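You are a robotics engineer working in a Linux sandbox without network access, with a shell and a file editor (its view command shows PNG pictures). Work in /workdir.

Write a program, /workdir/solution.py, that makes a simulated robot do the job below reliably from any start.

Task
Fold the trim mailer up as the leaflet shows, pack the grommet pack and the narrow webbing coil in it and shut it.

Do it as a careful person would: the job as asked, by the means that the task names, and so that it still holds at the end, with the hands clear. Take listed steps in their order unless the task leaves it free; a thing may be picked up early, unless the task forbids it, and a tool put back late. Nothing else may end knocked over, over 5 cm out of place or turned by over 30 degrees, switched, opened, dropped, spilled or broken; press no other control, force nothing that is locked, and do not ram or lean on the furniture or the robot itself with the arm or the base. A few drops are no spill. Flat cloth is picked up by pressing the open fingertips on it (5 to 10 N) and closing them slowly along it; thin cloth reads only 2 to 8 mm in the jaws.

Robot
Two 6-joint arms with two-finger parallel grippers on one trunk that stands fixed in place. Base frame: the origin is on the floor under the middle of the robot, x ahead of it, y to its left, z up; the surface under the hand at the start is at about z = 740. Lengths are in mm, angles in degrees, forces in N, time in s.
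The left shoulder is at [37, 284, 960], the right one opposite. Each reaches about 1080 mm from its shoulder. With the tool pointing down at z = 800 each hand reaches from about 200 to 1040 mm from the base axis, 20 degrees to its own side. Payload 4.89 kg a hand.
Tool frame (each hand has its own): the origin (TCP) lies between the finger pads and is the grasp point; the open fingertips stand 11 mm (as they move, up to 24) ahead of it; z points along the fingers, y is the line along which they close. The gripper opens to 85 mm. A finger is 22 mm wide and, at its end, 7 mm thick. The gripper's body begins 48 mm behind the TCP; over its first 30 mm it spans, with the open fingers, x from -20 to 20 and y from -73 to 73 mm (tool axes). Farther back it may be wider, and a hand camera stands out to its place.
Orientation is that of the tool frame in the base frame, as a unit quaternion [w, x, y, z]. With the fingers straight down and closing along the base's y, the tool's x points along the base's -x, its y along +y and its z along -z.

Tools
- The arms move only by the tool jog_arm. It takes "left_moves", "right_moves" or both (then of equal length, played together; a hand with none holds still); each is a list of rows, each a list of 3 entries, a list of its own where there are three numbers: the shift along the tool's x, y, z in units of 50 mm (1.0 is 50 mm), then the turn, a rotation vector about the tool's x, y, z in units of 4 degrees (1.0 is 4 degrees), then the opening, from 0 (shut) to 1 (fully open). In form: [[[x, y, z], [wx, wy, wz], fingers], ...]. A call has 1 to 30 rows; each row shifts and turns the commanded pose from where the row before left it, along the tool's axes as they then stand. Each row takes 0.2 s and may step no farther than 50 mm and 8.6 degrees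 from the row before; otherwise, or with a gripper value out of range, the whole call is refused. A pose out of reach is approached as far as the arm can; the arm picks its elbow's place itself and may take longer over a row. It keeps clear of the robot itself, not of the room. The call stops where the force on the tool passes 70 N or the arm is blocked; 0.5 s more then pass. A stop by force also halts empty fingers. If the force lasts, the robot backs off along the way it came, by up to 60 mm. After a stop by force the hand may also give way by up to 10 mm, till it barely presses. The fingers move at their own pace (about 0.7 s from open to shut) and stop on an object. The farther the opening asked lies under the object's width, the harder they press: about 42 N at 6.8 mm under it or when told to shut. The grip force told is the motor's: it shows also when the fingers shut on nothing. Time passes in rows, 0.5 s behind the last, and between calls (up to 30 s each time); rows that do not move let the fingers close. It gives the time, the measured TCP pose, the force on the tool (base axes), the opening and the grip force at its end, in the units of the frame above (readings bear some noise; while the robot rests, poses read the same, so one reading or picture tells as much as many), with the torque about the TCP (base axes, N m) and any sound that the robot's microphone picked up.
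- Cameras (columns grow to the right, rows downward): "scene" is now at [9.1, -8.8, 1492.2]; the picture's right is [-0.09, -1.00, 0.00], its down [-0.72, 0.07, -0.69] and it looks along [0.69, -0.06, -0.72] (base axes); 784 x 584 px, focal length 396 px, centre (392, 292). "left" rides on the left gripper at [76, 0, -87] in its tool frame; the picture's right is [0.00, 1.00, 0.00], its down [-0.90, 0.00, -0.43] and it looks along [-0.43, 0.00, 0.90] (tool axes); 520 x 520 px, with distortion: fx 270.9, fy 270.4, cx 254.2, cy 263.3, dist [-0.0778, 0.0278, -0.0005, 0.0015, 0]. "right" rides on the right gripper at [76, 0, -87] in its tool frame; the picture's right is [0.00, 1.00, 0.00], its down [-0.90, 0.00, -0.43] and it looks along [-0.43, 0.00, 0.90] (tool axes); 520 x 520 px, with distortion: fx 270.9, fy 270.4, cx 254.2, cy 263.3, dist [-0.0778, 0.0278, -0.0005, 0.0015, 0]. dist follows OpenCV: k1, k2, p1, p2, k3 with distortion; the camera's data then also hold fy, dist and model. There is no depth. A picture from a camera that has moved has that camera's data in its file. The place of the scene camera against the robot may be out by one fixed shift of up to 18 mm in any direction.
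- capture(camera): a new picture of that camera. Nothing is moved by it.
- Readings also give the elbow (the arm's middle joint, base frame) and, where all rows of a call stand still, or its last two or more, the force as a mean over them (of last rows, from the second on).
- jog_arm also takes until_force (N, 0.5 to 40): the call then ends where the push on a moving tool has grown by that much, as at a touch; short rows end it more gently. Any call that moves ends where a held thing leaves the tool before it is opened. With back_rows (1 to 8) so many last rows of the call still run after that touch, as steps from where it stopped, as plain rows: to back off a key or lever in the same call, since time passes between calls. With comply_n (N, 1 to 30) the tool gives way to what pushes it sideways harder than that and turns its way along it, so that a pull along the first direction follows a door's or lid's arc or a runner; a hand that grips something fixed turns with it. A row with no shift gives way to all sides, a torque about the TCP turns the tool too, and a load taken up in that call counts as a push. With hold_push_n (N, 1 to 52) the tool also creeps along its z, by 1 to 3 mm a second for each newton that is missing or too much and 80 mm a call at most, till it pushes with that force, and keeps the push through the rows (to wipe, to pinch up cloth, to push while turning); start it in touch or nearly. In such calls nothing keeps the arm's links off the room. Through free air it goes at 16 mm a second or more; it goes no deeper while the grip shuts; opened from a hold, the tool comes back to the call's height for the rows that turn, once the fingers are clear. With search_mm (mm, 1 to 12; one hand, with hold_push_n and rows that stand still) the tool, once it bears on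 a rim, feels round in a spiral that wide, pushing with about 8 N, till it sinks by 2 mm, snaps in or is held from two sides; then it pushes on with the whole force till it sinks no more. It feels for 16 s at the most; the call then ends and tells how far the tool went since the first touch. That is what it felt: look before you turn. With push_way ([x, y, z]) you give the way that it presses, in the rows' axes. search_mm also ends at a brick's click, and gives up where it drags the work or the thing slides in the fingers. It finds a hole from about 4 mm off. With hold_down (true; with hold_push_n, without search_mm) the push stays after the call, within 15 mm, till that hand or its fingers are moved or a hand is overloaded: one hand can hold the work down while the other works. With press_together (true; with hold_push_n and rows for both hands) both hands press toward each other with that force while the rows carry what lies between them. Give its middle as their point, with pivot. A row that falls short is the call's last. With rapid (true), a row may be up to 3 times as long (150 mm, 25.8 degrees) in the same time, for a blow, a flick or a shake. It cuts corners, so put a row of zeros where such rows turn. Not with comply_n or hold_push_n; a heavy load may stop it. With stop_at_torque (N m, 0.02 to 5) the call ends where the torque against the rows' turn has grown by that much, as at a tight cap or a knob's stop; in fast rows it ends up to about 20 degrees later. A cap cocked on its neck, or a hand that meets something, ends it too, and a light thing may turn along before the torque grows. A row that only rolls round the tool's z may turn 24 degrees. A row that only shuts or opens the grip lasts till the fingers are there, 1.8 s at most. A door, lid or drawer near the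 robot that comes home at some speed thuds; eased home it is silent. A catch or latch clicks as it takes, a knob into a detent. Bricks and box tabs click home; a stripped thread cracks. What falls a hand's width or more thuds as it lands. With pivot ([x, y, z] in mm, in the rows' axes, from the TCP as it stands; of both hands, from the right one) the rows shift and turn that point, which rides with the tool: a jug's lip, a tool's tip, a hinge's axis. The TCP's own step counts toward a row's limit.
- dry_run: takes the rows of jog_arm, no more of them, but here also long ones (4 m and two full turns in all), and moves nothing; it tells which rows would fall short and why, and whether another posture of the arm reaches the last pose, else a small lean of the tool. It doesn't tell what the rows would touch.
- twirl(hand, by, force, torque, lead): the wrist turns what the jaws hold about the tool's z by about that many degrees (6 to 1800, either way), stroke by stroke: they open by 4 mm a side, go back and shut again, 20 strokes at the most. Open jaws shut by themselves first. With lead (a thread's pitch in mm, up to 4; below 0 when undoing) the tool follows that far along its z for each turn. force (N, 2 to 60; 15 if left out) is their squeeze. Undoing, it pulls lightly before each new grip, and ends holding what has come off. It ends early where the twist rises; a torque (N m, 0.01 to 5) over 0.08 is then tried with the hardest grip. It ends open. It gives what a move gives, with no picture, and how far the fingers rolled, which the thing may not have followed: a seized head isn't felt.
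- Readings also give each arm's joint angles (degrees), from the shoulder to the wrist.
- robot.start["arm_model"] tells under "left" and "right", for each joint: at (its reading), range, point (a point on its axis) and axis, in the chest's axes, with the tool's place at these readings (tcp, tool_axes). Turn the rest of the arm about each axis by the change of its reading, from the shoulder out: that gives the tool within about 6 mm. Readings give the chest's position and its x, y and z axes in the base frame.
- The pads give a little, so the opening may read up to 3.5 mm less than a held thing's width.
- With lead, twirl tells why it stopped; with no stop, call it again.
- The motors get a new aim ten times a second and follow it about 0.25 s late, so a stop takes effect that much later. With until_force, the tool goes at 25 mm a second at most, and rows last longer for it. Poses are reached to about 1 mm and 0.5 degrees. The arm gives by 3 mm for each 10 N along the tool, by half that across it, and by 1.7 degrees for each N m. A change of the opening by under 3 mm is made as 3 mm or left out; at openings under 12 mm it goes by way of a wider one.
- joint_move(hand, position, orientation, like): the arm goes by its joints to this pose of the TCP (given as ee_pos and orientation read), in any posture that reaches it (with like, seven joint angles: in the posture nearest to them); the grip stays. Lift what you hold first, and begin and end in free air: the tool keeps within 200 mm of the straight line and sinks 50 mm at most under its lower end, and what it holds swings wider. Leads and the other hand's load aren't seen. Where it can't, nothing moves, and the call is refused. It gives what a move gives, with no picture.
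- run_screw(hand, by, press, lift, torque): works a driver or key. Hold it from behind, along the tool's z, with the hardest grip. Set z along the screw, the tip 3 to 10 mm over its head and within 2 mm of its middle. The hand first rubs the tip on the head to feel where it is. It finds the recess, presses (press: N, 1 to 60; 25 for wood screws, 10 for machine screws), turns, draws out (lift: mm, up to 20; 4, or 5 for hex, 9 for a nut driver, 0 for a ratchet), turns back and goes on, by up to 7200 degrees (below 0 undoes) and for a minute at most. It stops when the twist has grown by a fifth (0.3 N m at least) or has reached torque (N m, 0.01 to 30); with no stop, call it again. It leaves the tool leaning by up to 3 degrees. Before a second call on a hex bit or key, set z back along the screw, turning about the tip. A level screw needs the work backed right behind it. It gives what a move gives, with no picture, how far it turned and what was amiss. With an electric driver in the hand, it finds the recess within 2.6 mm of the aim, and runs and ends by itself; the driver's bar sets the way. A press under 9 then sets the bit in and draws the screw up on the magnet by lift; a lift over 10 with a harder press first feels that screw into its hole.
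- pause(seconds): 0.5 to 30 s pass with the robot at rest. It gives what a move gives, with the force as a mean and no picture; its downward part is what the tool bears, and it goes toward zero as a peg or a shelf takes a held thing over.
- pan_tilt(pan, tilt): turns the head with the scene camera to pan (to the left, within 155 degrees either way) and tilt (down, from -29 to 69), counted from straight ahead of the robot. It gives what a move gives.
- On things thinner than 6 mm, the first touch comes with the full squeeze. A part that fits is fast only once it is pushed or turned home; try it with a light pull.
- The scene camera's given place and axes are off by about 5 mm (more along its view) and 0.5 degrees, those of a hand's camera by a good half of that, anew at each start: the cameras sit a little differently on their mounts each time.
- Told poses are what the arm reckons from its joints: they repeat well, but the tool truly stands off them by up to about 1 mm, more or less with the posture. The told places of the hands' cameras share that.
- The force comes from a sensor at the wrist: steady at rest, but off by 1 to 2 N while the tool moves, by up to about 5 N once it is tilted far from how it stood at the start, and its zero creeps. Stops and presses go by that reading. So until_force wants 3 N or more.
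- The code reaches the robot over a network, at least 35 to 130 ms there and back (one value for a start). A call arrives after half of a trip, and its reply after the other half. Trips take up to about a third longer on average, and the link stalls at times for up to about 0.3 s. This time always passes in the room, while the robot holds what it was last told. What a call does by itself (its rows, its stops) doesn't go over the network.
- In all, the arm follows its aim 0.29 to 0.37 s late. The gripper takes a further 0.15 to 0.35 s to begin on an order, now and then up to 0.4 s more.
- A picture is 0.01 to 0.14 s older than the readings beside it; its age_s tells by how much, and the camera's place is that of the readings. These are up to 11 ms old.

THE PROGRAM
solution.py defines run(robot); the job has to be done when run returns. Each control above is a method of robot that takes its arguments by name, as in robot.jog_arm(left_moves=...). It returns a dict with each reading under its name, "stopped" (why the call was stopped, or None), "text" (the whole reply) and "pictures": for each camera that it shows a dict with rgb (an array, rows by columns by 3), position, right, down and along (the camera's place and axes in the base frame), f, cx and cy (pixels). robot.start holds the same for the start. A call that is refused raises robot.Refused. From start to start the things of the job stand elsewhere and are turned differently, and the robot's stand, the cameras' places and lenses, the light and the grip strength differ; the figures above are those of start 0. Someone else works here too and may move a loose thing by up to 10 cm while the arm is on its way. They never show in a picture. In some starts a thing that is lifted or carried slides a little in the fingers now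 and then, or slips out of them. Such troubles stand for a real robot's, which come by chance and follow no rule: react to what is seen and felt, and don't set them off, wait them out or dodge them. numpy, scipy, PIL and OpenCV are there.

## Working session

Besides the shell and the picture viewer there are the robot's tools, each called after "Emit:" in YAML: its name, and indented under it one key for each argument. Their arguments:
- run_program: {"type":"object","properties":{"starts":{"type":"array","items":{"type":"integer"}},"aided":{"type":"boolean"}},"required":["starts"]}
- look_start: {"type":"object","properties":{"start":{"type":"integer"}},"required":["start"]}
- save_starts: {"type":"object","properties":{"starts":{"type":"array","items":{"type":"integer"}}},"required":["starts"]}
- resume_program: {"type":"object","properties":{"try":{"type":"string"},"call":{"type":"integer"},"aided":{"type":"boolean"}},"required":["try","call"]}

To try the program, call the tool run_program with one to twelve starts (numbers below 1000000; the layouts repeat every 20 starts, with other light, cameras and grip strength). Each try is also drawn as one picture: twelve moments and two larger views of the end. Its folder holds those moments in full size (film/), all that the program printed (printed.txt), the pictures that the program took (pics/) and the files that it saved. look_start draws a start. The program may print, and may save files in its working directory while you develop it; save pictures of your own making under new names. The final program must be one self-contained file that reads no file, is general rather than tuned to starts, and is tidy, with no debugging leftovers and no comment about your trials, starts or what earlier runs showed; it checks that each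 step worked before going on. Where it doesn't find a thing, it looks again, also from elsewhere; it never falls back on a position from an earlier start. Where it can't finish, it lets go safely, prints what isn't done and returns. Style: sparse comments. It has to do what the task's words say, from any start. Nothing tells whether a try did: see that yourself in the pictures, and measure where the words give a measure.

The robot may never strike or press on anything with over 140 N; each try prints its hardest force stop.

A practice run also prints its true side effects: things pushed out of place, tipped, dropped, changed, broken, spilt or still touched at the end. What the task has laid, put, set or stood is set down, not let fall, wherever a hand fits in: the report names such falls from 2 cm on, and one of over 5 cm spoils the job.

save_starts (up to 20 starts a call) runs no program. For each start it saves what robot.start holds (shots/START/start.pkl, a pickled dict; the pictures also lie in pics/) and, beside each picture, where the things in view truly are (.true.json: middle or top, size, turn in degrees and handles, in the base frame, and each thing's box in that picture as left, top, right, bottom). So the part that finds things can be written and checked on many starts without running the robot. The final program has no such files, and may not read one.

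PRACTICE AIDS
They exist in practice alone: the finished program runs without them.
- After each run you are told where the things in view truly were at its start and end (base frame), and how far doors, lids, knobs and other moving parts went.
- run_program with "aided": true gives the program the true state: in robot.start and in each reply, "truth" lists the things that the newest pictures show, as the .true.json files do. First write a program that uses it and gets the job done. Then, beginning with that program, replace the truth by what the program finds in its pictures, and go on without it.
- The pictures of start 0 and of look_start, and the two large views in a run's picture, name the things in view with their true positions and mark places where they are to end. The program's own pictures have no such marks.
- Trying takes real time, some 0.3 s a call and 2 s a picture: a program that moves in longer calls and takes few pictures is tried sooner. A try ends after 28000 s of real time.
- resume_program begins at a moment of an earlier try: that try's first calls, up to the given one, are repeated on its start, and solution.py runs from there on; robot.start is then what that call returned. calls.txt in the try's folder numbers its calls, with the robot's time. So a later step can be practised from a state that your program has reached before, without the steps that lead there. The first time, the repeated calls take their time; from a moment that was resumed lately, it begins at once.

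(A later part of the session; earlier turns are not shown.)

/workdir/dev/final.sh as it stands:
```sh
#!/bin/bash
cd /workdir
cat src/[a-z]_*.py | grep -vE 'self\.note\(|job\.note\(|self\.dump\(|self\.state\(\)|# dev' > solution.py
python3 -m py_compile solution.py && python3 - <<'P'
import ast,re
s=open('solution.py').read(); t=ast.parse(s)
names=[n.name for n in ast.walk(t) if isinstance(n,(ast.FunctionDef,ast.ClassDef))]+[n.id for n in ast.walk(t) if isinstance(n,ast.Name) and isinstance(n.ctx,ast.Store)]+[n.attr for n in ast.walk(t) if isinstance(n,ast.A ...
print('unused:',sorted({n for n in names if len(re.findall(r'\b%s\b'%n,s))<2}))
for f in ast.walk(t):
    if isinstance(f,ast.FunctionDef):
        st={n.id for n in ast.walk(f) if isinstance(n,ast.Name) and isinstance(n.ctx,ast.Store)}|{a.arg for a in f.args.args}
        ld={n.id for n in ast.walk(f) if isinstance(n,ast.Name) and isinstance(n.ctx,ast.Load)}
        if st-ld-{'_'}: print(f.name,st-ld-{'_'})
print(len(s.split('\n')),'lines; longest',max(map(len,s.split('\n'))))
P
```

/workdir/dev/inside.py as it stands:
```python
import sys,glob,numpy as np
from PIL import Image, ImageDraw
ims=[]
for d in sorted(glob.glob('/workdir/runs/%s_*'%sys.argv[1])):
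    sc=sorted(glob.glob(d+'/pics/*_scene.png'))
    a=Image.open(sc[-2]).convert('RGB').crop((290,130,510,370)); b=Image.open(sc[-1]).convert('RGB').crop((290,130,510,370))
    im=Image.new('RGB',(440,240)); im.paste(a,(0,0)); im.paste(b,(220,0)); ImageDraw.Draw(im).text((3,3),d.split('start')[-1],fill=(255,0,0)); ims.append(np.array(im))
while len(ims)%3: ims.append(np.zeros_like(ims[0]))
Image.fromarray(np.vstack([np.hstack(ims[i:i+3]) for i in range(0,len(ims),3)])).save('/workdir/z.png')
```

```bash
cd /workdir && dev/final.sh && cp solution.py dev/cand_087.py && wc solution.py && diff dev/cand_080.py solution.py
```

```text
unused: []
sample {'self'}
rest_pose {'self'}
reach_for {'self'}
1483 lines; longest 120
 1482  8621 73452 solution.py
649a650
> TUCK_REST = 39.
746c747
<             if abs(slant) < 75 and abs(turn) > min(abs(wanted), 15) - 1e-3 and all(
---
>             if abs(slant) < 75 and abs(turn) > min(abs(wanted), 8) - 1e-3 and all(
1315,1318c1316,1318
<     def on_tuck(self, side, bend=0., gap=0.):
<         """The jaws on the tuck flap from its free edge, the flap bent over this far."""
<         angles = {**self.angles, 'lid': -bend / 14, 'tuck': bend}
<         point, turn = spot_on('tuck', (side * 25, TUCK_V + 16), angles)
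---
>     def on_tuck(self, side, lid, tuck):
>         """The jaws on the tuck flap from its free edge."""
>         point, turn = spot_on('tuck', (side * 25, TUCK_V + 16), {**self.angles, 'lid': lid, 'tuck': tuck})
1320c1320
<         return self.box.pose(point, turn @ spin((1, 0, 0), -90) @ upright, 3.)._replace(gap=gap)
---
>         return self.box.pose(point, turn @ spin((1, 0, 0), -90) @ upright, 3.)._replace(gap=0.)
1322,1323c1322,1323
<     def take_tuck(self, side):
<         rig, pose = self.rig, self.on_tuck(side, gap=45.)
---
>     def take_tuck(self, side, pose=None, gap=45.):
>         rig, pose = self.rig, (pose or self.on_tuck(side, 0, 0))._replace(gap=gap)
1352c1352
<         rig.push(side, *[self.on_tuck(side, a) for a in sweep(0, 72, 8)], step=30.)
---
>         rig.push(side, *[self.on_tuck(side, -a / 14, a) for a in sweep(0, 72, 8)], step=30.)
1354c1354
<         rig.push(side, *[self.on_tuck(side, a) for a in sweep(72, 40, 8)], step=30.)
---
>         rig.push(side, *[self.on_tuck(side, -a / 14, a) for a in sweep(72, 40, 8)], step=30.)
1356c1356,1370
<         self.angles['tuck'] = 39.
---
>         self.angles['tuck'] = TUCK_REST
> 
>     def raise_lid(self, side):
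>         """Stands the lid up again after the tuck flap has missed the box, and creases the flap further."""
>         rig, sprung = self.rig, {**self.angles, 'lid': min(self.angles['lid'], 53.), 'tuck': TUCK_REST}
>         lid = self.fit(self.views.values(), self.box, sprung)[2]['lid']
> 
>         def pose(angle):
>             return self.on_tuck(side, angle, 64 - angle)
>         self.take_tuck(side, pose(lid + 2), 65.)
>         rig.push(side, *map(pose, sweep(lid, -35, 7)), step=30.)
>         rig.wait(4)
>         rig.push(side, *map(pose, sweep(-35, 5, 7)), step=30.)
>         self.leave_tuck(side)
>         self.angles.update(lid=5., tuck=52.)
1372c1386
<         rig, lid, rest = self.rig, float(np.clip(self.angles['lid'] - 2, 0, 52)), self.angles['tuck']
---
>         rig, lid, rest = self.rig, max(self.angles['lid'] - 2, 0.), self.angles['tuck']
1385a1400,1401
>         elif 15 < self.angles['lid'] < 72:
>             self.raise_lid(side)
```

Emit:
run_program:
  starts: [3000,3001,3002,3003,3004,3005,3006,3007,3008,3009]

```text
start 3000: the program ran to its end; ended at 598 s after 332 calls; force stops 0; side effects: none; picture: runs/087_start3000/film.png
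truly, at the start (base frame, mm): trim mailer middle [695.0, -43.0, 741.0], turned -82.0 degrees; grommet pack middle [831.0, -257.0, 748.0], turned -155.0 degrees; trim mailer inside top [699.0, -43.0, 743.0], turned -82.0 degrees; narrow webbing coil middle [815.0, 198.0, 748.0], turned -17.0 degrees; trim mailer left inner wall middle [669.0, 141.0, 741.0], turned to 0.0 degrees (shut 90.0, open 0.0); trim mailer left wall top middle [673.0, 110.0, 741.0], turned to 0.0 degrees (shut 90.0, open 0.0); trim mailer left outer wall middle [678.0, 78.0, 741.0], turned to -0.0 degrees (shut 90.0, open 0.0); trim mailer left front ear middle [596.0, 58.0, 741.0], turned to -0.0 degrees (shut 90.0, open 0.0); trim mailer left back ear middle [762.0, 82.0, 741.0], turned to 0.0 degrees (shut 90.0, open 0.0); trim mailer right front ear middle [628.0, -169.0, 741.0], turned to -0.0 degrees (shut 90.0, open 0.0); trim mailer front wall middle [611.0, -55.0, 741.0], turned to 0.0 degrees (shut 90.0, open 0.0); trim mailer right inner wall middle [722.0, -228.0, 741.0], turned to 0.0 degrees (shut 90.0, open 0.0); trim mailer right wall top middle [718.0, -197.0, 741.0], turned to 0.0 degrees (shut 90.0, open 0.0); trim mailer left lid wing middle [849.0, 83.0, 741.0], turned to 0.0 degrees (shut 90.0, open 0.0); trim mailer right outer wall middle [713.0, -164.0, 741.0], turned to -0.0 degrees (shut 90.0, open 0.0); trim mailer back wall middle [780.0, -31.0, 741.0], turned to -0.0 degrees (shut 90.0, open 0.0)
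truly, at the end (base frame, mm): trim mailer middle [660.0, 2.0, 741.0], turned -91.0 degrees; trim mailer left wall top middle [661.0, 93.0, 799.0], turned to 91.2 degrees (shut 90.0, open 0.0); trim mailer right wall top middle [658.0, -88.0, 799.0], turned to 92.0 degrees (shut 90.0, open 0.0); trim mailer right outer wall middle [658.0, -91.0, 771.0], turned to 89.5 degrees (shut 90.0, open 0.0); trim mailer left outer wall middle [661.0, 96.0, 771.0], turned to 89.5 degrees (shut 90.0, open 0.0); trim mailer left lid wing middle [661.0, 85.0, 778.0], turned to 88.9 degrees (shut 90.0, open 0.0); trim mailer right lid wing middle [658.0, -80.0, 778.0], turned to 88.9 degrees (shut 90.0, open 0.0); trim mailer left inner wall middle [661.0, 89.0, 771.0], turned to 88.1 degrees (shut 90.0, open 0.0); trim mailer right inner wall middle [658.0, -84.0, 771.0], turned to 87.3 degrees (shut 90.0, open 0.0); trim mailer lid middle [660.0, 2.0, 799.0], turned to 89.5 degrees (shut 90.0, open 0.0); trim mailer tuck flap middle [606.0, 3.0, 773.0], turned to 90.1 degrees (shut 90.0, open 0.0); trim mailer front wall middle [603.0, 3.0, 770.0], turned to 89.2 degrees (shut 90.0, open 0.0); trim mailer back wall middle [715.0, 2.0, 771.0], turned to 91.2 degrees (shut 90.0, open 0.0)
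truly, parts that move: trim mailer left inner wall turns from 90 (shut) to 0 (open) degrees: 0 at the start, 0 to 111 on the way, 88.1 at the end; trim mailer left wall top turns from 90 (shut) to 0 (open) degrees: 0 at the start, 0 to 93.5 on the way, 91.2 at the end; trim mailer left outer wall turns from 90 (shut) to 0 (open) degrees: -0 at the start, -0 to 90.7 on the way, 89.5 at the end; trim mailer left front ear turns from 90 (shut) to 0 (open) degrees: -0 at the start, -9.8 to 159.3 on the way, 89.5 at the end; trim mailer left back ear turns from 90 (shut) to 0 (open) degrees: 0 at the start, -0.9 to 158.9 on the way, 89.5 at the end; trim mailer right front ear turns from 90 (shut) to 0 (open) degrees: -0 at the start, -9.8 to 157.8 on the way, 89.5 at the end; trim mailer front wall turns from 90 (shut) to 0 (open) degrees: 0 at the start, -3.1 to 139.5 on the way, 89.2 at the end; trim mailer right inner wall turns from 90 (shut) to 0 (open) degrees: 0 at the start, 0 to 109.4 on the way, 87.3 at the end
The grommet pack is 81 mm from where it was seen before.

start 3001: the program ran to its end; ended at 528 s after 302 calls; force stops 0; side effects: none; picture: runs/087_start3001/film.png
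truly, at the start (base frame, mm): trim mailer middle [669.0, -23.0, 741.0], turned -100.0 degrees; grommet pack middle [828.0, -299.0, 748.0], turned 153.0 degrees; trim mailer inside top [673.0, -24.0, 743.0], turned -100.0 degrees; narrow webbing coil middle [876.0, 176.0, 748.0], turned 48.0 degrees; trim mailer right inner wall middle [635.0, -206.0, 741.0], turned to 0.0 degrees (shut 90.0, open 0.0); trim mailer right wall top middle [641.0, -175.0, 741.0], turned to 0.0 degrees (shut 90.0, open 0.0); trim mailer right outer wall middle [647.0, -143.0, 741.0], turned to -0.0 degrees (shut 90.0, open 0.0); trim mailer right back ear middle [731.0, -151.0, 741.0], turned to 0.0 degrees (shut 90.0, open 0.0); trim mailer left front ear middle [607.0, 105.0, 741.0], turned to -0.0 degrees (shut 90.0, open 0.0); trim mailer right front ear middle [566.0, -120.0, 741.0], turned to -0.0 degrees (shut 90.0, open 0.0); trim mailer right lid wing middle [818.0, -155.0, 741.0], turned to 0.0 degrees (shut 90.0, open 0.0); trim mailer left wall top middle [697.0, 129.0, 741.0], turned to 0.0 degrees (shut 90.0, open 0.0); trim mailer left inner wall middle [703.0, 161.0, 741.0], turned to 0.0 degrees (shut 90.0, open 0.0); trim mailer left outer wall middle [691.0, 98.0, 741.0], turned to -0.0 degrees (shut 90.0, open 0.0); trim mailer front wall middle [585.0, -7.0, 741.0], turned to 0.0 degrees (shut 90.0, open 0.0); trim mailer back wall middle [753.0, -39.0, 741.0], turned to -0.0 degrees (shut 90.0, open 0.0)
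truly, at the end (base frame, mm): trim mailer middle [658.0, 2.0, 741.0], turned -87.0 degrees; trim mailer right wall top middle [663.0, -88.0, 799.0], turned to 91.8 degrees (shut 90.0, open 0.0); trim mailer left wall top middle [653.0, 92.0, 800.0], turned to 89.8 degrees (shut 90.0, open 0.0); trim mailer right outer wall middle [663.0, -92.0, 771.0], turned to 89.5 degrees (shut 90.0, open 0.0); trim mailer left outer wall middle [652.0, 95.0, 771.0], turned to 89.5 degrees (shut 90.0, open 0.0); trim mailer right lid wing middle [661.0, -81.0, 779.0], turned to 88.8 degrees (shut 90.0, open 0.0); trim mailer right inner wall middle [662.0, -85.0, 771.0], turned to 87.5 degrees (shut 90.0, open 0.0); trim mailer left lid wing middle [652.0, 84.0, 779.0], turned to 88.8 degrees (shut 90.0, open 0.0); trim mailer left inner wall middle [653.0, 88.0, 771.0], turned to 89.5 degrees (shut 90.0, open 0.0); trim mailer lid middle [658.0, 2.0, 800.0], turned to 88.4 degrees (shut 90.0, open 0.0); trim mailer tuck flap middle [604.0, -1.0, 775.0], turned to 91.1 degrees (shut 90.0, open 0.0); trim mailer front wall middle [601.0, -2.0, 770.0], turned to 89.2 degrees (shut 90.0, open 0.0); trim mailer back wall middle [713.0, 5.0, 771.0], turned to 91.2 degrees (shut 90.0, open 0.0)
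truly, parts that move: trim mailer right inner wall turns from 90 (shut) to 0 (open) degrees: 0 at the start, 0 to 107.7 on the way, 87.5 at the end; trim mailer right wall top turns from 90 (shut) to 0 (open) degrees: 0 at the start, 0 to 99.4 on the way, 91.8 at the end; trim mailer right outer wall turns from 90 (shut) to 0 (open) degrees: -0 at the start, -0 to 90.4 on the way, 89.5 at the end; trim mailer right back ear turns from 90 (shut) to 0 (open) degrees: 0 at the start, -13.1 to 153.7 on the way, 89.5 at the end; trim mailer left front ear turns from 90 (shut) to 0 (open) degrees: -0 at the start, -13.4 to 158.8 on the way, 89.5 at the end; trim mailer right front ear turns from 90 (shut) to 0 (open) degrees: -0 at the start, -13.4 to 158.6 on the way, 89.5 at the end; trim mailer right lid wing turns from 90 (shut) to 0 (open) degrees: 0 at the start, 0 to 153.1 on the way, 88.8 at the end; trim mailer left wall top turns from 90 (shut) to 0 (open) degrees: 0 at the start, 0 to 91.5 on the way, 89.8 at the end

start 3002: the program ran to its end; ended at 572 s after 311 calls; force stops 0; side effects: none; picture: runs/087_start3002/film.png
truly, at the start (base frame, mm): trim mailer middle [691.0, -113.0, 741.0], turned -114.0 degrees; grommet pack middle [939.0, -340.0, 748.0], turned 178.0 degrees; trim mailer inside top [695.0, -114.0, 743.0], turned -114.0 degrees; narrow webbing coil middle [795.0, 180.0, 748.0], turned 158.0 degrees; trim mailer right inner wall middle [614.0, -283.0, 741.0], turned to 0.0 degrees (shut 90.0, open 0.0); trim mailer right wall top middle [628.0, -254.0, 741.0], turned to 0.0 degrees (shut 90.0, open 0.0); trim mailer right front ear middle [567.0, -183.0, 741.0], turned to -0.0 degrees (shut 90.0, open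 0.0); trim mailer right outer wall middle [641.0, -224.0, 741.0], turned to -0.0 degrees (shut 90.0, open 0.0); trim mailer right back ear middle [721.0, -252.0, 741.0], turned to 0.0 degrees (shut 90.0, open 0.0); trim mailer left front ear middle [662.0, 26.0, 741.0], turned to -0.0 degrees (shut 90.0, open 0.0); trim mailer front wall middle [614.0, -78.0, 741.0], turned to 0.0 degrees (shut 90.0, open 0.0); trim mailer left inner wall middle [768.0, 57.0, 741.0], turned to 0.0 degrees (shut 90.0, open 0.0); trim mailer left wall top middle [755.0, 28.0, 741.0], turned to 0.0 degrees (shut 90.0, open 0.0); trim mailer right lid wing middle [804.0, -277.0, 741.0], turned to 0.0 degrees (shut 90.0, open 0.0); trim mailer left outer wall middle [742.0, -1.0, 741.0], turned to -0.0 degrees (shut 90.0, open 0.0); trim mailer back wall middle [769.0, -148.0, 741.0], turned to -0.0 degrees (shut 90.0, open 0.0)
truly, at the end (base frame, mm): trim mailer middle [655.0, 3.0, 741.0], turned -89.0 degrees; trim mailer right wall top middle [656.0, -88.0, 799.0], turned to 91.7 degrees (shut 90.0, open 0.0); trim mailer left wall top middle [654.0, 93.0, 799.0], turned to 90.5 degrees (shut 90.0, open 0.0); trim mailer right outer wall middle [656.0, -91.0, 771.0], turned to 89.5 degrees (shut 90.0, open 0.0); trim mailer left outer wall middle [654.0, 96.0, 771.0], turned to 89.5 degrees (shut 90.0, open 0.0); trim mailer right lid wing middle [655.0, -80.0, 778.0], turned to 88.9 degrees (shut 90.0, open 0.0); trim mailer left lid wing middle [653.0, 85.0, 778.0], turned to 88.9 degrees (shut 90.0, open 0.0); trim mailer right inner wall middle [656.0, -84.0, 771.0], turned to 87.6 degrees (shut 90.0, open 0.0); trim mailer left inner wall middle [654.0, 89.0, 771.0], turned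 to 88.8 degrees (shut 90.0, open 0.0); trim mailer lid middle [655.0, 3.0, 800.0], turned to 88.6 degrees (shut 90.0, open 0.0); trim mailer tuck flap middle [601.0, 2.0, 774.0], turned to 91.0 degrees (shut 90.0, open 0.0); trim mailer front wall middle [598.0, 2.0, 770.0], turned to 89.2 degrees (shut 90.0, open 0.0); trim mailer back wall middle [711.0, 3.0, 771.0], turned to 91.2 degrees (shut 90.0, open 0.0)
truly, parts that move: trim mailer right inner wall turns from 90 (shut) to 0 (open) degrees: 0 at the start, 0 to 110.2 on the way, 87.6 at the end; trim mailer right wall top turns from 90 (shut) to 0 (open) degrees: 0 at the start, 0 to 99.3 on the way, 91.7 at the end; trim mailer right front ear turns from 90 (shut) to 0 (open) degrees: -0 at the start, -11.5 to 158 on the way, 89.5 at the end; trim mailer right outer wall turns from 90 (shut) to 0 (open) degrees: -0 at the start, -0 to 90.5 on the way, 89.5 at the end; trim mailer right back ear turns from 90 (shut) to 0 (open) degrees: 0 at the start, -12.9 to 156.2 on the way, 89.5 at the end; trim mailer left front ear turns from 90 (shut) to 0 (open) degrees: -0 at the start, -11.5 to 158.5 on the way, 89.5 at the end; trim mailer front wall turns from 90 (shut) to 0 (open) degrees: 0 at the start, -3 to 140.3 on the way, 89.2 at the end; trim mailer left inner wall turns from 90 (shut) to 0 (open) degrees: 0 at the start, 0 to 111.6 on the way, 88.8 at the end

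start 3003: the program ran to its end; ended at 532 s after 296 calls; force stops 0; side effects: none; picture: runs/087_start3003/film.png
truly, at the start (base frame, mm): trim mailer middle [705.0, -85.0, 741.0], turned -101.0 degrees; grommet pack middle [852.0, -490.0, 748.0], turned -106.0 degrees; trim mailer inside top [709.0, -85.0, 743.0], turned -101.0 degrees; narrow webbing coil middle [878.0, 192.0, 748.0], turned -110.0 degrees
truly, at the end (base frame, mm): trim mailer middle [654.0, 4.0, 741.0], turned -90.0 degrees; trim mailer right wall top middle [654.0, -86.0, 799.0], turned to 91.6 degrees (shut 90.0, open 0.0); trim mailer left wall top middle [654.0, 94.0, 800.0], turned to 90.2 degrees (shut 90.0, open 0.0); trim mailer right outer wall middle [654.0, -90.0, 771.0], turned to 89.5 degrees (shut 90.0, open 0.0); trim mailer left outer wall middle [654.0, 97.0, 771.0], turned to 89.5 degrees (shut 90.0, open 0.0); trim mailer right lid wing middle [653.0, -79.0, 778.0], turned to 88.9 degrees (shut 90.0, open 0.0); trim mailer left lid wing middle [653.0, 86.0, 778.0], turned to 88.9 degrees (shut 90.0, open 0.0); trim mailer right inner wall middle [654.0, -83.0, 771.0], turned to 87.7 degrees (shut 90.0, open 0.0); trim mailer left inner wall middle [654.0, 90.0, 771.0], turned to 89.1 degrees (shut 90.0, open 0.0); trim mailer lid middle [654.0, 4.0, 799.0], turned to 88.9 degrees (shut 90.0, open 0.0); trim mailer tuck flap middle [600.0, 4.0, 774.0], turned to 90.7 degrees (shut 90.0, open 0.0); trim mailer front wall middle [597.0, 4.0, 770.0], turned to 89.1 degrees (shut 90.0, open 0.0); trim mailer back wall middle [710.0, 4.0, 771.0], turned to 91.2 degrees (shut 90.0, open 0.0)
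truly, parts that move: trim mailer right inner wall turns from 90 (shut) to 0 (open) degrees: 0 at the start, 0 to 108.7 on the way, 87.7 at the end; trim mailer right front ear turns from 90 (shut) to 0 (open) degrees: -0 at the start, -8.6 to 159.2 on the way, 89.5 at the end; trim mailer right wall top turns from 90 (shut) to 0 (open) degrees: 0 at the start, 0 to 99.3 on the way, 91.6 at the end; trim mailer right outer wall turns from 90 (shut) to 0 (open) degrees: -0 at the start, -0 to 90.5 on the way, 89.5 at the end; trim mailer left outer wall turns from 90 (shut) to 0 (open) degrees: -0 at the start, -0 to 90.6 on the way, 89.5 at the end; trim mailer left wall top turns from 90 (shut) to 0 (open) degrees: 0 at the start, 0 to 92 on the way, 90.2 at the end; trim mailer right back ear turns from 90 (shut) to 0 (open) degrees: 0 at the start, -12.8 to 156.1 on the way, 89.5 at the end; trim mailer left inner wall turns from 90 (shut) to 0 (open) degrees: 0 at the start, 0 to 110.8 on the way, 89.1 at the end
The webbing coil is 55 mm from where it was seen before.

start 3004: the program ran to its end; ended at 612 s after 336 calls; force stops 0; side effects: none; picture: runs/087_start3004/film.png
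truly, at the start (base frame, mm): trim mailer middle [796.0, 55.0, 741.0], turned 159.0 degrees; grommet pack middle [925.0, -329.0, 748.0], turned 6.0 degrees; trim mailer inside top [795.0, 51.0, 743.0], turned 159.0 degrees; narrow webbing coil middle [871.0, 224.0, 748.0], turned -90.0 degrees; trim mailer right front ear middle [719.0, 174.0, 741.0], turned to -0.0 degrees (shut 90.0, open 0.0); trim mailer right inner wall middle [622.0, 120.0, 741.0], turned to 0.0 degrees (shut 90.0, open 0.0); trim mailer right wall top middle [651.0, 109.0, 741.0], turned to 0.0 degrees (shut 90.0, open 0.0); trim mailer right outer wall middle [682.0, 98.0, 741.0], turned to -0.0 degrees (shut 90.0, open 0.0); trim mailer front wall middle [826.0, 134.0, 741.0], turned to 0.0 degrees (shut 90.0, open 0.0); trim mailer right back ear middle [659.0, 16.0, 741.0], turned to 0.0 degrees (shut 90.0, open 0.0); trim mailer tuck flap middle [709.0, -179.0, 741.0], turned to -0.0 degrees (shut 90.0, open 0.0); trim mailer right lid wing middle [640.0, -69.0, 741.0], turned to 0.0 degrees (shut 90.0, open 0.0); trim mailer back wall middle [766.0, -26.0, 741.0], turned to -0.0 degrees (shut 90.0, open 0.0); trim mailer left front ear middle [933.0, 93.0, 741.0], turned to -0.0 degrees (shut 90.0, open 0.0); trim mailer lid middle [737.0, -104.0, 741.0], turned to -0.0 degrees (shut 90.0, open 0.0); trim mailer left outer wall middle [911.0, 12.0, 741.0], turned to -0.0 degrees (shut 90.0, open 0.0)
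truly, at the end (base frame, mm): trim mailer middle [658.0, 6.0, 741.0], turned -88.0 degrees; trim mailer right wall top middle [662.0, -85.0, 799.0], turned to 92.2 degrees (shut 90.0, open 0.0); trim mailer left wall top middle [654.0, 96.0, 800.0], turned to 89.6 degrees (shut 90.0, open 0.0); trim mailer right outer wall middle [662.0, -88.0, 771.0], turned to 89.5 degrees (shut 90.0, open 0.0); trim mailer left outer wall middle [654.0, 99.0, 771.0], turned to 89.5 degrees (shut 90.0, open 0.0); trim mailer right lid wing middle [661.0, -77.0, 777.0], turned to 88.9 degrees (shut 90.0, open 0.0); trim mailer right inner wall middle [662.0, -81.0, 771.0], turned to 87.1 degrees (shut 90.0, open 0.0); trim mailer left lid wing middle [654.0, 88.0, 777.0], turned to 88.9 degrees (shut 90.0, open 0.0); trim mailer left inner wall middle [654.0, 92.0, 771.0], turned to 89.7 degrees (shut 90.0, open 0.0); trim mailer lid middle [658.0, 6.0, 799.0], turned to 89.7 degrees (shut 90.0, open 0.0); trim mailer tuck flap middle [604.0, 3.0, 772.0], turned to 89.9 degrees (shut 90.0, open 0.0); trim mailer front wall middle [601.0, 3.0, 770.0], turned to 89.2 degrees (shut 90.0, open 0.0); trim mailer back wall middle [714.0, 8.0, 771.0], turned to 91.2 degrees (shut 90.0, open 0.0)
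truly, parts that move: trim mailer right front ear turns from 90 (shut) to 0 (open) degrees: -0 at the start, -9.4 to 158.9 on the way, 89.5 at the end; trim mailer right inner wall turns from 90 (shut) to 0 (open) degrees: 0 at the start, 0 to 110.6 on the way, 87.1 at the end; trim mailer right wall top turns from 90 (shut) to 0 (open) degrees: 0 at the start, 0 to 99.3 on the way, 92.2 at the end; trim mailer right outer wall turns from 90 (shut) to 0 (open) degrees: -0 at the start, -0 to 90.6 on the way, 89.5 at the end; trim mailer front wall turns from 90 (shut) to 0 (open) degrees: 0 at the start, -3 to 139.3 on the way, 89.2 at the end; trim mailer right back ear turns from 90 (shut) to 0 (open) degrees: 0 at the start, -12.5 to 157.3 on the way, 89.5 at the end; trim mailer tuck flap turns from 90 (shut) to 0 (open) degrees: -0 at the start, -0.6 to 123 on the way, 89.9 at the end; trim mailer right lid wing turns from 90 (shut) to 0 (open) degrees: 0 at the start, 0 to 154.4 on the way, 88.9 at the end

start 3005: the program ran to its end; ended at 543 s after 301 calls; force stops 0; side effects: none; picture: runs/087_start3005/film.png
truly, at the start (base frame, mm): trim mailer middle [690.0, 30.0, 741.0], turned -90.0 degrees; grommet pack middle [751.0, -246.0, 748.0], turned 20.0 degrees; trim mailer inside top [694.0, 30.0, 743.0], turned -90.0 degrees; narrow webbing coil middle [818.0, 324.0, 748.0], turned -70.0 degrees; trim mailer right front ear middle [606.0, -85.0, 741.0], turned to -0.0 degrees (shut 90.0, open 0.0); trim mailer right inner wall middle [689.0, -157.0, 741.0], turned to 0.0 degrees (shut 90.0, open 0.0); trim mailer right wall top middle [690.0, -125.0, 741.0], turned to 0.0 degrees (shut 90.0, open 0.0); trim mailer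 right outer wall middle [690.0, -93.0, 741.0], turned to -0.0 degrees (shut 90.0, open 0.0); trim mailer front wall middle [605.0, 30.0, 741.0], turned to 0.0 degrees (shut 90.0, open 0.0); trim mailer right back ear middle [774.0, -85.0, 741.0], turned to 0.0 degrees (shut 90.0, open 0.0); trim mailer left front ear middle [606.0, 145.0, 741.0], turned to -0.0 degrees (shut 90.0, open 0.0); trim mailer left inner wall middle [691.0, 216.0, 741.0], turned to 0.0 degrees (shut 90.0, open 0.0); trim mailer left wall top middle [691.0, 185.0, 741.0], turned to 0.0 degrees (shut 90.0, open 0.0); trim mailer left outer wall middle [691.0, 152.0, 741.0], turned to -0.0 degrees (shut 90.0, open 0.0); trim mailer back wall middle [776.0, 29.0, 741.0], turned to -0.0 degrees (shut 90.0, open 0.0); trim mailer right lid wing middle [860.0, -74.0, 741.0], turned to 0.0 degrees (shut 90.0, open 0.0)
truly, at the end (base frame, mm): trim mailer right wall top middle [656.0, -83.0, 799.0], turned to 92.2 degrees (shut 90.0, open 0.0); trim mailer left wall top middle [654.0, 98.0, 799.0], turned to 91.7 degrees (shut 90.0, open 0.0); trim mailer right outer wall middle [656.0, -86.0, 771.0], turned to 89.5 degrees (shut 90.0, open 0.0); trim mailer left outer wall middle [654.0, 101.0, 771.0], turned to 89.5 degrees (shut 90.0, open 0.0); trim mailer right lid wing middle [656.0, -75.0, 778.0], turned to 88.9 degrees (shut 90.0, open 0.0); trim mailer right inner wall middle [656.0, -79.0, 771.0], turned to 87.0 degrees (shut 90.0, open 0.0); trim mailer left lid wing middle [654.0, 90.0, 778.0], turned to 88.9 degrees (shut 90.0, open 0.0); trim mailer left inner wall middle [654.0, 94.0, 771.0], turned to 87.6 degrees (shut 90.0, open 0.0); trim mailer lid middle [656.0, 8.0, 799.0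], turned to 89.6 degrees (shut 90.0, open 0.0); trim mailer tuck flap middle [601.0, 7.0, 773.0], turned to 90.0 degrees (shut 90.0, open 0.0); trim mailer front wall middle [598.0, 7.0, 770.0], turned to 89.2 degrees (shut 90.0, open 0.0); trim mailer back wall middle [711.0, 8.0, 771.0], turned to 91.2 degrees (shut 90.0, open 0.0)
truly, parts that move: trim mailer right front ear turns from 90 (shut) to 0 (open) degrees: -0 at the start, -8.7 to 160.3 on the way, 89.5 at the end; trim mailer right inner wall turns from 90 (shut) to 0 (open) degrees: 0 at the start, 0 to 110 on the way, 87 at the end; trim mailer right wall top turns from 90 (shut) to 0 (open) degrees: 0 at the start, 0 to 99.3 on the way, 92.2 at the end; trim mailer right outer wall turns from 90 (shut) to 0 (open) degrees: -0 at the start, -0 to 90.5 on the way, 89.5 at the end; trim mailer front wall turns from 90 (shut) to 0 (open) degrees: 0 at the start, -2.9 to 139 on the way, 89.2 at the end; trim mailer right back ear turns from 90 (shut) to 0 (open) degrees: 0 at the start, -12.7 to 155.2 on the way, 89.5 at the end; trim mailer left front ear turns from 90 (shut) to 0 (open) degrees: -0 at the start, -8.7 to 158.6 on the way, 89.5 at the end; trim mailer left inner wall turns from 90 (shut) to 0 (open) degrees: 0 at the start, 0 to 109.2 on the way, 87.6 at the end

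start 3006: the program ran to its end; ended at 510 s after 291 calls; force stops 0; side effects: none; picture: runs/087_start3006/film.png
truly, at the start (base frame, mm): trim mailer middle [683.0, 57.0, 741.0], turned -96.0 degrees; grommet pack middle [725.0, -352.0, 748.0], turned -121.0 degrees; trim mailer inside top [687.0, 57.0, 743.0], turned -96.0 degrees; narrow webbing coil middle [827.0, 286.0, 748.0], turned 138.0 degrees; trim mailer right inner wall middle [665.0, -129.0, 741.0], turned to 0.0 degrees (shut 90.0, open 0.0); trim mailer right wall top middle [668.0, -97.0, 741.0], turned to 0.0 degrees (shut 90.0, open 0.0); trim mailer right outer wall middle [671.0, -65.0, 741.0], turned to -0.0 degrees (shut 90.0, open 0.0); trim mailer right front ear middle [588.0, -49.0, 741.0], turned to -0.0 degrees (shut 90.0, open 0.0); trim mailer left front ear middle [611.0, 180.0, 741.0], turned to -0.0 degrees (shut 90.0, open 0.0); trim mailer right back ear middle [756.0, -66.0, 741.0], turned to 0.0 degrees (shut 90.0, open 0.0); trim mailer left wall top middle [699.0, 211.0, 741.0], turned to 0.0 degrees (shut 90.0, open 0.0); trim mailer left inner wall middle [702.0, 243.0, 741.0], turned to 0.0 degrees (shut 90.0, open 0.0); trim mailer left outer wall middle [695.0, 179.0, 741.0], turned to -0.0 degrees (shut 90.0, open 0.0); trim mailer front wall middle [598.0, 65.0, 741.0], turned to 0.0 degrees (shut 90.0, open 0.0); trim mailer right lid wing middle [842.0, -63.0, 741.0], turned to 0.0 degrees (shut 90.0, open 0.0); trim mailer left back ear middle [778.0, 163.0, 741.0], turned to 0.0 degrees (shut 90.0, open 0.0)
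truly, at the end (base frame, mm): trim mailer middle [654.0, 8.0, 741.0], turned -92.0 degrees; trim mailer left wall top middle [657.0, 98.0, 799.0], turned to 91.1 degrees (shut 90.0, open 0.0); trim mailer right wall top middle [652.0, -83.0, 799.0], turned to 91.6 degrees (shut 90.0, open 0.0); trim mailer left outer wall middle [657.0, 101.0, 771.0], turned to 89.5 degrees (shut 90.0, open 0.0); trim mailer right outer wall middle [652.0, -86.0, 771.0], turned to 89.5 degrees (shut 90.0, open 0.0); trim mailer left lid wing middle [656.0, 90.0, 777.0], turned to 88.9 degrees (shut 90.0, open 0.0); trim mailer left inner wall middle [657.0, 94.0, 771.0], turned to 88.2 degrees (shut 90.0, open 0.0); trim mailer right lid wing middle [652.0, -75.0, 777.0], turned to 89.3 degrees (shut 90.0, open 0.0); trim mailer right inner wall middle [652.0, -79.0, 771.0], turned to 87.7 degrees (shut 90.0, open 0.0); trim mailer lid middle [655.0, 8.0, 798.0], turned to 90.0 degrees (shut 90.0, open 0.0); trim mailer tuck flap middle [600.0, 9.0, 772.0], turned to 89.6 degrees (shut 90.0, open 0.0); trim mailer front wall middle [597.0, 9.0, 770.0], turned to 89.2 degrees (shut 90.0, open 0.0); trim mailer back wall middle [710.0, 6.0, 771.0], turned to 91.1 degrees (shut 90.0, open 0.0)
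truly, parts that move: trim mailer right inner wall turns from 90 (shut) to 0 (open) degrees: 0 at the start, 0 to 108.4 on the way, 87.7 at the end; trim mailer right wall top turns from 90 (shut) to 0 (open) degrees: 0 at the start, 0 to 98.4 on the way, 91.6 at the end; trim mailer right outer wall turns from 90 (shut) to 0 (open) degrees: -0 at the start, -0 to 90.4 on the way, 89.5 at the end; trim mailer right front ear turns from 90 (shut) to 0 (open) degrees: -0 at the start, -11.1 to 157.3 on the way, 89.5 at the end; trim mailer left front ear turns from 90 (shut) to 0 (open) degrees: -0 at the start, -11.1 to 158.5 on the way, 89.5 at the end; trim mailer right back ear turns from 90 (shut) to 0 (open) degrees: 0 at the start, -12.5 to 156.2 on the way, 89.5 at the end; trim mailer left wall top turns from 90 (shut) to 0 (open) degrees: 0 at the start, 0 to 93.3 on the way, 91.1 at the end; trim mailer left inner wall turns from 90 (shut) to 0 (open) degrees: 0 at the start, 0 to 112.8 on the way, 88.2 at the end

start 3007: the program ran to its end; ended at 527 s after 306 calls; force stops 0; side effects: none; picture: runs/087_start3007/film.png
truly, at the start (base frame, mm): trim mailer middle [709.0, 98.0, 741.0], turned -57.0 degrees; grommet pack middle [955.0, -186.0, 748.0], turned -112.0 degrees; trim mailer inside top [712.0, 100.0, 743.0], turned -57.0 degrees; narrow webbing coil middle [813.0, 382.0, 748.0], turned 9.0 degrees; trim mailer left back ear middle [717.0, 240.0, 741.0], turned to 0.0 degrees (shut 90.0, open 0.0); trim mailer left lid wing middle [795.0, 277.0, 741.0], turned to 0.0 degrees (shut 90.0, open 0.0); trim mailer left inner wall middle [607.0, 254.0, 741.0], turned to 0.0 degrees (shut 90.0, open 0.0); trim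 mailer right front ear middle [701.0, -45.0, 741.0], turned to -0.0 degrees (shut 90.0, open 0.0); trim mailer left wall top middle [624.0, 227.0, 741.0], turned to 0.0 degrees (shut 90.0, open 0.0); trim mailer left outer wall middle [642.0, 200.0, 741.0], turned to -0.0 degrees (shut 90.0, open 0.0); trim mailer right inner wall middle [811.0, -59.0, 741.0], turned to 0.0 degrees (shut 90.0, open 0.0); trim mailer right wall top middle [793.0, -32.0, 741.0], turned to 0.0 degrees (shut 90.0, open 0.0); trim mailer right outer wall middle [776.0, -5.0, 741.0], turned to -0.0 degrees (shut 90.0, open 0.0); trim mailer front wall middle [637.0, 51.0, 741.0], turned to 0.0 degrees (shut 90.0, open 0.0); trim mailer lid middle [851.0, 190.0, 741.0], turned to -0.0 degrees (shut 90.0, open 0.0); trim mailer back wall middle [781.0, 144.0, 741.0], turned to -0.0 degrees (shut 90.0, open 0.0)
truly, at the end (base frame, mm): trim mailer middle [658.0, 5.0, 741.0], turned -93.0 degrees; trim mailer left wall top middle [663.0, 95.0, 799.0], turned to 92.0 degrees (shut 90.0, open 0.0); trim mailer right wall top middle [653.0, -85.0, 799.0], turned to 93.9 degrees (shut 90.0, open 0.0); trim mailer left outer wall middle [663.0, 98.0, 771.0], turned to 89.5 degrees (shut 90.0, open 0.0); trim mailer right outer wall middle [653.0, -88.0, 771.0], turned to 89.6 degrees (shut 90.0, open 0.0); trim mailer left lid wing middle [662.0, 87.0, 778.0], turned to 88.9 degrees (shut 90.0, open 0.0); trim mailer left inner wall middle [663.0, 91.0, 771.0], turned to 87.3 degrees (shut 90.0, open 0.0); trim mailer right lid wing middle [653.0, -77.0, 778.0], turned to 88.1 degrees (shut 90.0, open 0.0); trim mailer right inner wall middle [653.0, -82.0, 771.0], turned to 86.1 degrees (shut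 90.0, open 0.0); trim mailer lid middle [658.0, 5.0, 799.0], turned to 89.3 degrees (shut 90.0, open 0.0); trim mailer tuck flap middle [604.0, 8.0, 773.0], turned to 90.3 degrees (shut 90.0, open 0.0); trim mailer front wall middle [601.0, 8.0, 770.0], turned to 89.2 degrees (shut 90.0, open 0.0); trim mailer back wall middle [714.0, 2.0, 771.0], turned to 91.1 degrees (shut 90.0, open 0.0)
truly, parts that move: trim mailer left back ear turns from 90 (shut) to 0 (open) degrees: 0 at the start, -0.8 to 161.8 on the way, 89.5 at the end; trim mailer left lid wing turns from 90 (shut) to 0 (open) degrees: 0 at the start, 0 to 153.4 on the way, 88.9 at the end; trim mailer left inner wall turns from 90 (shut) to 0 (open) degrees: 0 at the start, 0 to 110.7 on the way, 87.3 at the end; trim mailer right front ear turns from 90 (shut) to 0 (open) degrees: -0 at the start, -8.6 to 157.5 on the way, 89.5 at the end; trim mailer left wall top turns from 90 (shut) to 0 (open) degrees: 0 at the start, 0 to 94.2 on the way, 92 at the end; trim mailer left outer wall turns from 90 (shut) to 0 (open) degrees: -0 at the start, -0 to 91 on the way, 89.5 at the end; trim mailer right inner wall turns from 90 (shut) to 0 (open) degrees: 0 at the start, 0 to 111.2 on the way, 86.1 at the end; trim mailer right wall top turns from 90 (shut) to 0 (open) degrees: 0 at the start, 0 to 98.6 on the way, 93.9 at the end
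Trying to shut the lid: the mailer could not be held down.

start 3008: the program ran to its end; ended at 518 s after 297 calls; force stops 0; side effects: none; picture: runs/087_start3008/film.png
truly, at the start (base frame, mm): trim mailer middle [717.0, -42.0, 741.0], turned -105.0 degrees; grommet pack middle [783.0, -232.0, 748.0], turned -83.0 degrees; trim mailer inside top [720.0, -43.0, 743.0], turned -105.0 degrees; narrow webbing coil middle [910.0, 322.0, 748.0], turned 166.0 degrees; trim mailer right inner wall middle [668.0, -222.0, 741.0], turned to 0.0 degrees (shut 90.0, open 0.0); trim mailer right wall top middle [677.0, -191.0, 741.0], turned to 0.0 degrees (shut 90.0, open 0.0); trim mailer right front ear middle [606.0, -131.0, 741.0], turned to -0.0 degrees (shut 90.0, open 0.0); trim mailer right outer wall middle [685.0, -160.0, 741.0], turned to -0.0 degrees (shut 90.0, open 0.0); trim mailer right back ear middle [768.0, -174.0, 741.0], turned to 0.0 degrees (shut 90.0, open 0.0); trim mailer front wall middle [634.0, -20.0, 741.0], turned to 0.0 degrees (shut 90.0, open 0.0); trim mailer right lid wing middle [855.0, -185.0, 741.0], turned to 0.0 degrees (shut 90.0, open 0.0); trim mailer back wall middle [799.0, -64.0, 741.0], turned to -0.0 degrees (shut 90.0, open 0.0)
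truly, at the end (base frame, mm): trim mailer middle [659.0, 2.0, 741.0], turned -90.0 degrees; trim mailer left wall top middle [658.0, 92.0, 799.0], turned to 90.7 degrees (shut 90.0, open 0.0); trim mailer right wall top middle [659.0, -88.0, 799.0], turned to 91.4 degrees (shut 90.0, open 0.0); trim mailer left outer wall middle [658.0, 95.0, 771.0], turned to 89.5 degrees (shut 90.0, open 0.0); trim mailer right outer wall middle [659.0, -92.0, 771.0], turned to 89.5 degrees (shut 90.0, open 0.0); trim mailer left lid wing middle [658.0, 84.0, 777.0], turned to 88.9 degrees (shut 90.0, open 0.0); trim mailer left inner wall middle [658.0, 88.0, 771.0], turned to 88.5 degrees (shut 90.0, open 0.0); trim mailer right lid wing middle [659.0, -81.0, 777.0], turned to 88.9 degrees (shut 90.0, open 0.0); trim mailer right inner wall middle [659.0, -85.0, 771.0], turned to 87.9 degrees (shut 90.0, open 0.0); trim mailer lid middle [659.0, 2.0, 798.0], turned to 89.9 degrees (shut 90.0, open 0.0); trim mailer tuck flap middle [605.0, 2.0, 772.0], turned to 89.7 degrees (shut 90.0, open 0.0); trim mailer front wall middle [602.0, 2.0, 770.0], turned to 89.1 degrees (shut 90.0, open 0.0); trim mailer back wall middle [715.0, 2.0, 771.0], turned to 91.2 degrees (shut 90.0, open 0.0)
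truly, parts that move: trim mailer right inner wall turns from 90 (shut) to 0 (open) degrees: 0 at the start, 0 to 110.7 on the way, 87.9 at the end; trim mailer right wall top turns from 90 (shut) to 0 (open) degrees: 0 at the start, 0 to 98.6 on the way, 91.4 at the end; trim mailer right front ear turns from 90 (shut) to 0 (open) degrees: -0 at the start, -11.1 to 157.3 on the way, 89.5 at the end; trim mailer right outer wall turns from 90 (shut) to 0 (open) degrees: -0 at the start, -0 to 90.4 on the way, 89.5 at the end; trim mailer right back ear turns from 90 (shut) to 0 (open) degrees: 0 at the start, -12.6 to 157.8 on the way, 89.5 at the end; trim mailer front wall turns from 90 (shut) to 0 (open) degrees: 0 at the start, -2.9 to 140.2 on the way, 89.1 at the end; trim mailer right lid wing turns from 90 (shut) to 0 (open) degrees: 0 at the start, 0 to 154.1 on the way, 88.9 at the end; trim mailer back wall turns from 90 (shut) to 0 (open) degrees: -0 at the start, -0.2 to 140.9 on the way, 91.2 at the end

start 3009: the program ran to its end; ended at 556 s after 340 calls; force stops 0; side effects: none; picture: runs/087_start3009/film.png
truly, at the start (base frame, mm): trim mailer middle [756.0, 97.0, 741.0], turned 140.0 degrees; grommet pack middle [970.0, -309.0, 748.0], turned -40.0 degrees; trim mailer inside top [753.0, 94.0, 743.0], turned 140.0 degrees; narrow webbing coil middle [902.0, 260.0, 748.0], turned -57.0 degrees; trim mailer right front ear middle [723.0, 236.0, 741.0], turned to -0.0 degrees (shut 90.0, open 0.0); trim mailer right inner wall middle [614.0, 218.0, 741.0], turned to 0.0 degrees (shut 90.0, open 0.0); trim mailer right wall top middle [638.0, 198.0, 741.0], turned to 0.0 degrees (shut 90.0, open 0.0); trim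 mailer right outer wall middle [663.0, 177.0, 741.0], turned to -0.0 degrees (shut 90.0, open 0.0); trim mailer front wall middle [811.0, 162.0, 741.0], turned to 0.0 degrees (shut 90.0, open 0.0); trim mailer right back ear middle [614.0, 108.0, 741.0], turned to 0.0 degrees (shut 90.0, open 0.0); trim mailer back wall middle [700.0, 32.0, 741.0], turned to -0.0 degrees (shut 90.0, open 0.0); trim mailer right lid wing middle [567.0, 35.0, 741.0], turned to 0.0 degrees (shut 90.0, open 0.0)
truly, at the end (base frame, mm): trim mailer middle [654.0, 4.0, 741.0], turned -89.0 degrees; trim mailer right wall top middle [656.0, -87.0, 799.0], turned to 92.1 degrees (shut 90.0, open 0.0); trim mailer left wall top middle [652.0, 94.0, 799.0], turned to 93.4 degrees (shut 90.0, open 0.0); trim mailer right outer wall middle [656.0, -90.0, 771.0], turned to 89.5 degrees (shut 90.0, open 0.0); trim mailer left outer wall middle [652.0, 97.0, 771.0], turned to 89.5 degrees (shut 90.0, open 0.0); trim mailer right lid wing middle [655.0, -79.0, 778.0], turned to 88.8 degrees (shut 90.0, open 0.0); trim mailer left lid wing middle [652.0, 86.0, 778.0], turned to 88.8 degrees (shut 90.0, open 0.0); trim mailer right inner wall middle [656.0, -83.0, 771.0], turned to 87.2 degrees (shut 90.0, open 0.0); trim mailer left inner wall middle [652.0, 90.0, 771.0], turned to 85.9 degrees (shut 90.0, open 0.0); trim mailer lid middle [654.0, 4.0, 800.0], turned to 88.5 degrees (shut 90.0, open 0.0); trim mailer tuck flap middle [600.0, 2.0, 774.0], turned to 91.1 degrees (shut 90.0, open 0.0); trim mailer front wall middle [597.0, 2.0, 770.0], turned to 89.1 degrees (shut 90.0, open 0.0); trim mailer back wall middle [710.0, 5.0, 771.0], turned to 91.3 degrees (shut 90.0, open 0.0)
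truly, parts that move: trim mailer right front ear turns from 90 (shut) to 0 (open) degrees: -0 at the start, -9.8 to 157.9 on the way, 89.5 at the end; trim mailer right inner wall turns from 90 (shut) to 0 (open) degrees: 0 at the start, 0 to 108.4 on the way, 87.2 at the end; trim mailer right wall top turns from 90 (shut) to 0 (open) degrees: 0 at the start, 0 to 99.2 on the way, 92.1 at the end; trim mailer right outer wall turns from 90 (shut) to 0 (open) degrees: -0 at the start, -0.1 to 90.5 on the way, 89.5 at the end; trim mailer front wall turns from 90 (shut) to 0 (open) degrees: 0 at the start, -2.8 to 139.5 on the way, 89.1 at the end; trim mailer right back ear turns from 90 (shut) to 0 (open) degrees: 0 at the start, -12.7 to 154.5 on the way, 89.5 at the end; trim mailer back wall turns from 90 (shut) to 0 (open) degrees: -0 at the start, -0.2 to 141.4 on the way, 91.3 at the end; trim mailer right lid wing turns from 90 (shut) to 0 (open) degrees: 0 at the start, 0 to 152.3 on the way, 88.8 at the end
```

```bash
cd /workdir && python3 dev/inside.py 087; for d in runs/087_*; do echo "$d: $(cat $d/printed.txt | tr '\n' '|')"; done; cat runs/087_start3007/calls.txt | tail -45 | cut -c1-220
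```

```text
runs/087_start3000: The grommet pack is 81 mm from where it was seen before.|
runs/087_start3001: 
runs/087_start3002: 
runs/087_start3003: The webbing coil is 55 mm from where it was seen before.|
runs/087_start3004: 
runs/087_start3005: 
runs/087_start3006: 
runs/087_start3007: Trying to shut the lid: the mailer could not be held down.|
runs/087_start3008: 
runs/087_start3009: 
262 453.8 s jog_arm
263 455.2 s jog_arm
264 456.5 s jog_arm
265 459.9 s jog_arm
266 460.0 s capture
267 460.1 s capture
268 460.2 s capture
269 463.6 s jog_arm
270 463.6 s capture
271 464.5 s jog_arm
272 466.4 s jog_arm
273 467.5 s jog_arm
274 468.5 s jog_arm
275 469.8 s jog_arm
276 471.7 s jog_arm
277 473.5 s jog_arm
278 473.6 s capture
279 473.7 s capture
280 473.8 s capture
281 478.4 s jog_arm
282 478.4 s capture
283 479.3 s jog_arm
284 481.1 s jog_arm
285 481.9 s jog_arm
286 482.8 s jog_arm
287 484.1 s jog_arm
288 488.6 s jog_arm
289 490.4 s jog_arm
290 493.1 s jog_arm
291 497.7 s pause
292 499.2 s jog_arm
293 500.7 s jog_arm
294 501.8 s jog_arm
295 504.2 s jog_arm
296 510.9 s jog_arm
297 512.2 s jog_arm
298 513.9 s jog_arm
299 516.2 s jog_arm
300 518.7 s pause
301 522.9 s jog_arm
302 524.0 s jog_arm
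303 526.4 s jog_arm
304 526.5 s capture
305 526.6 s capture
306 526.7 s capture
```

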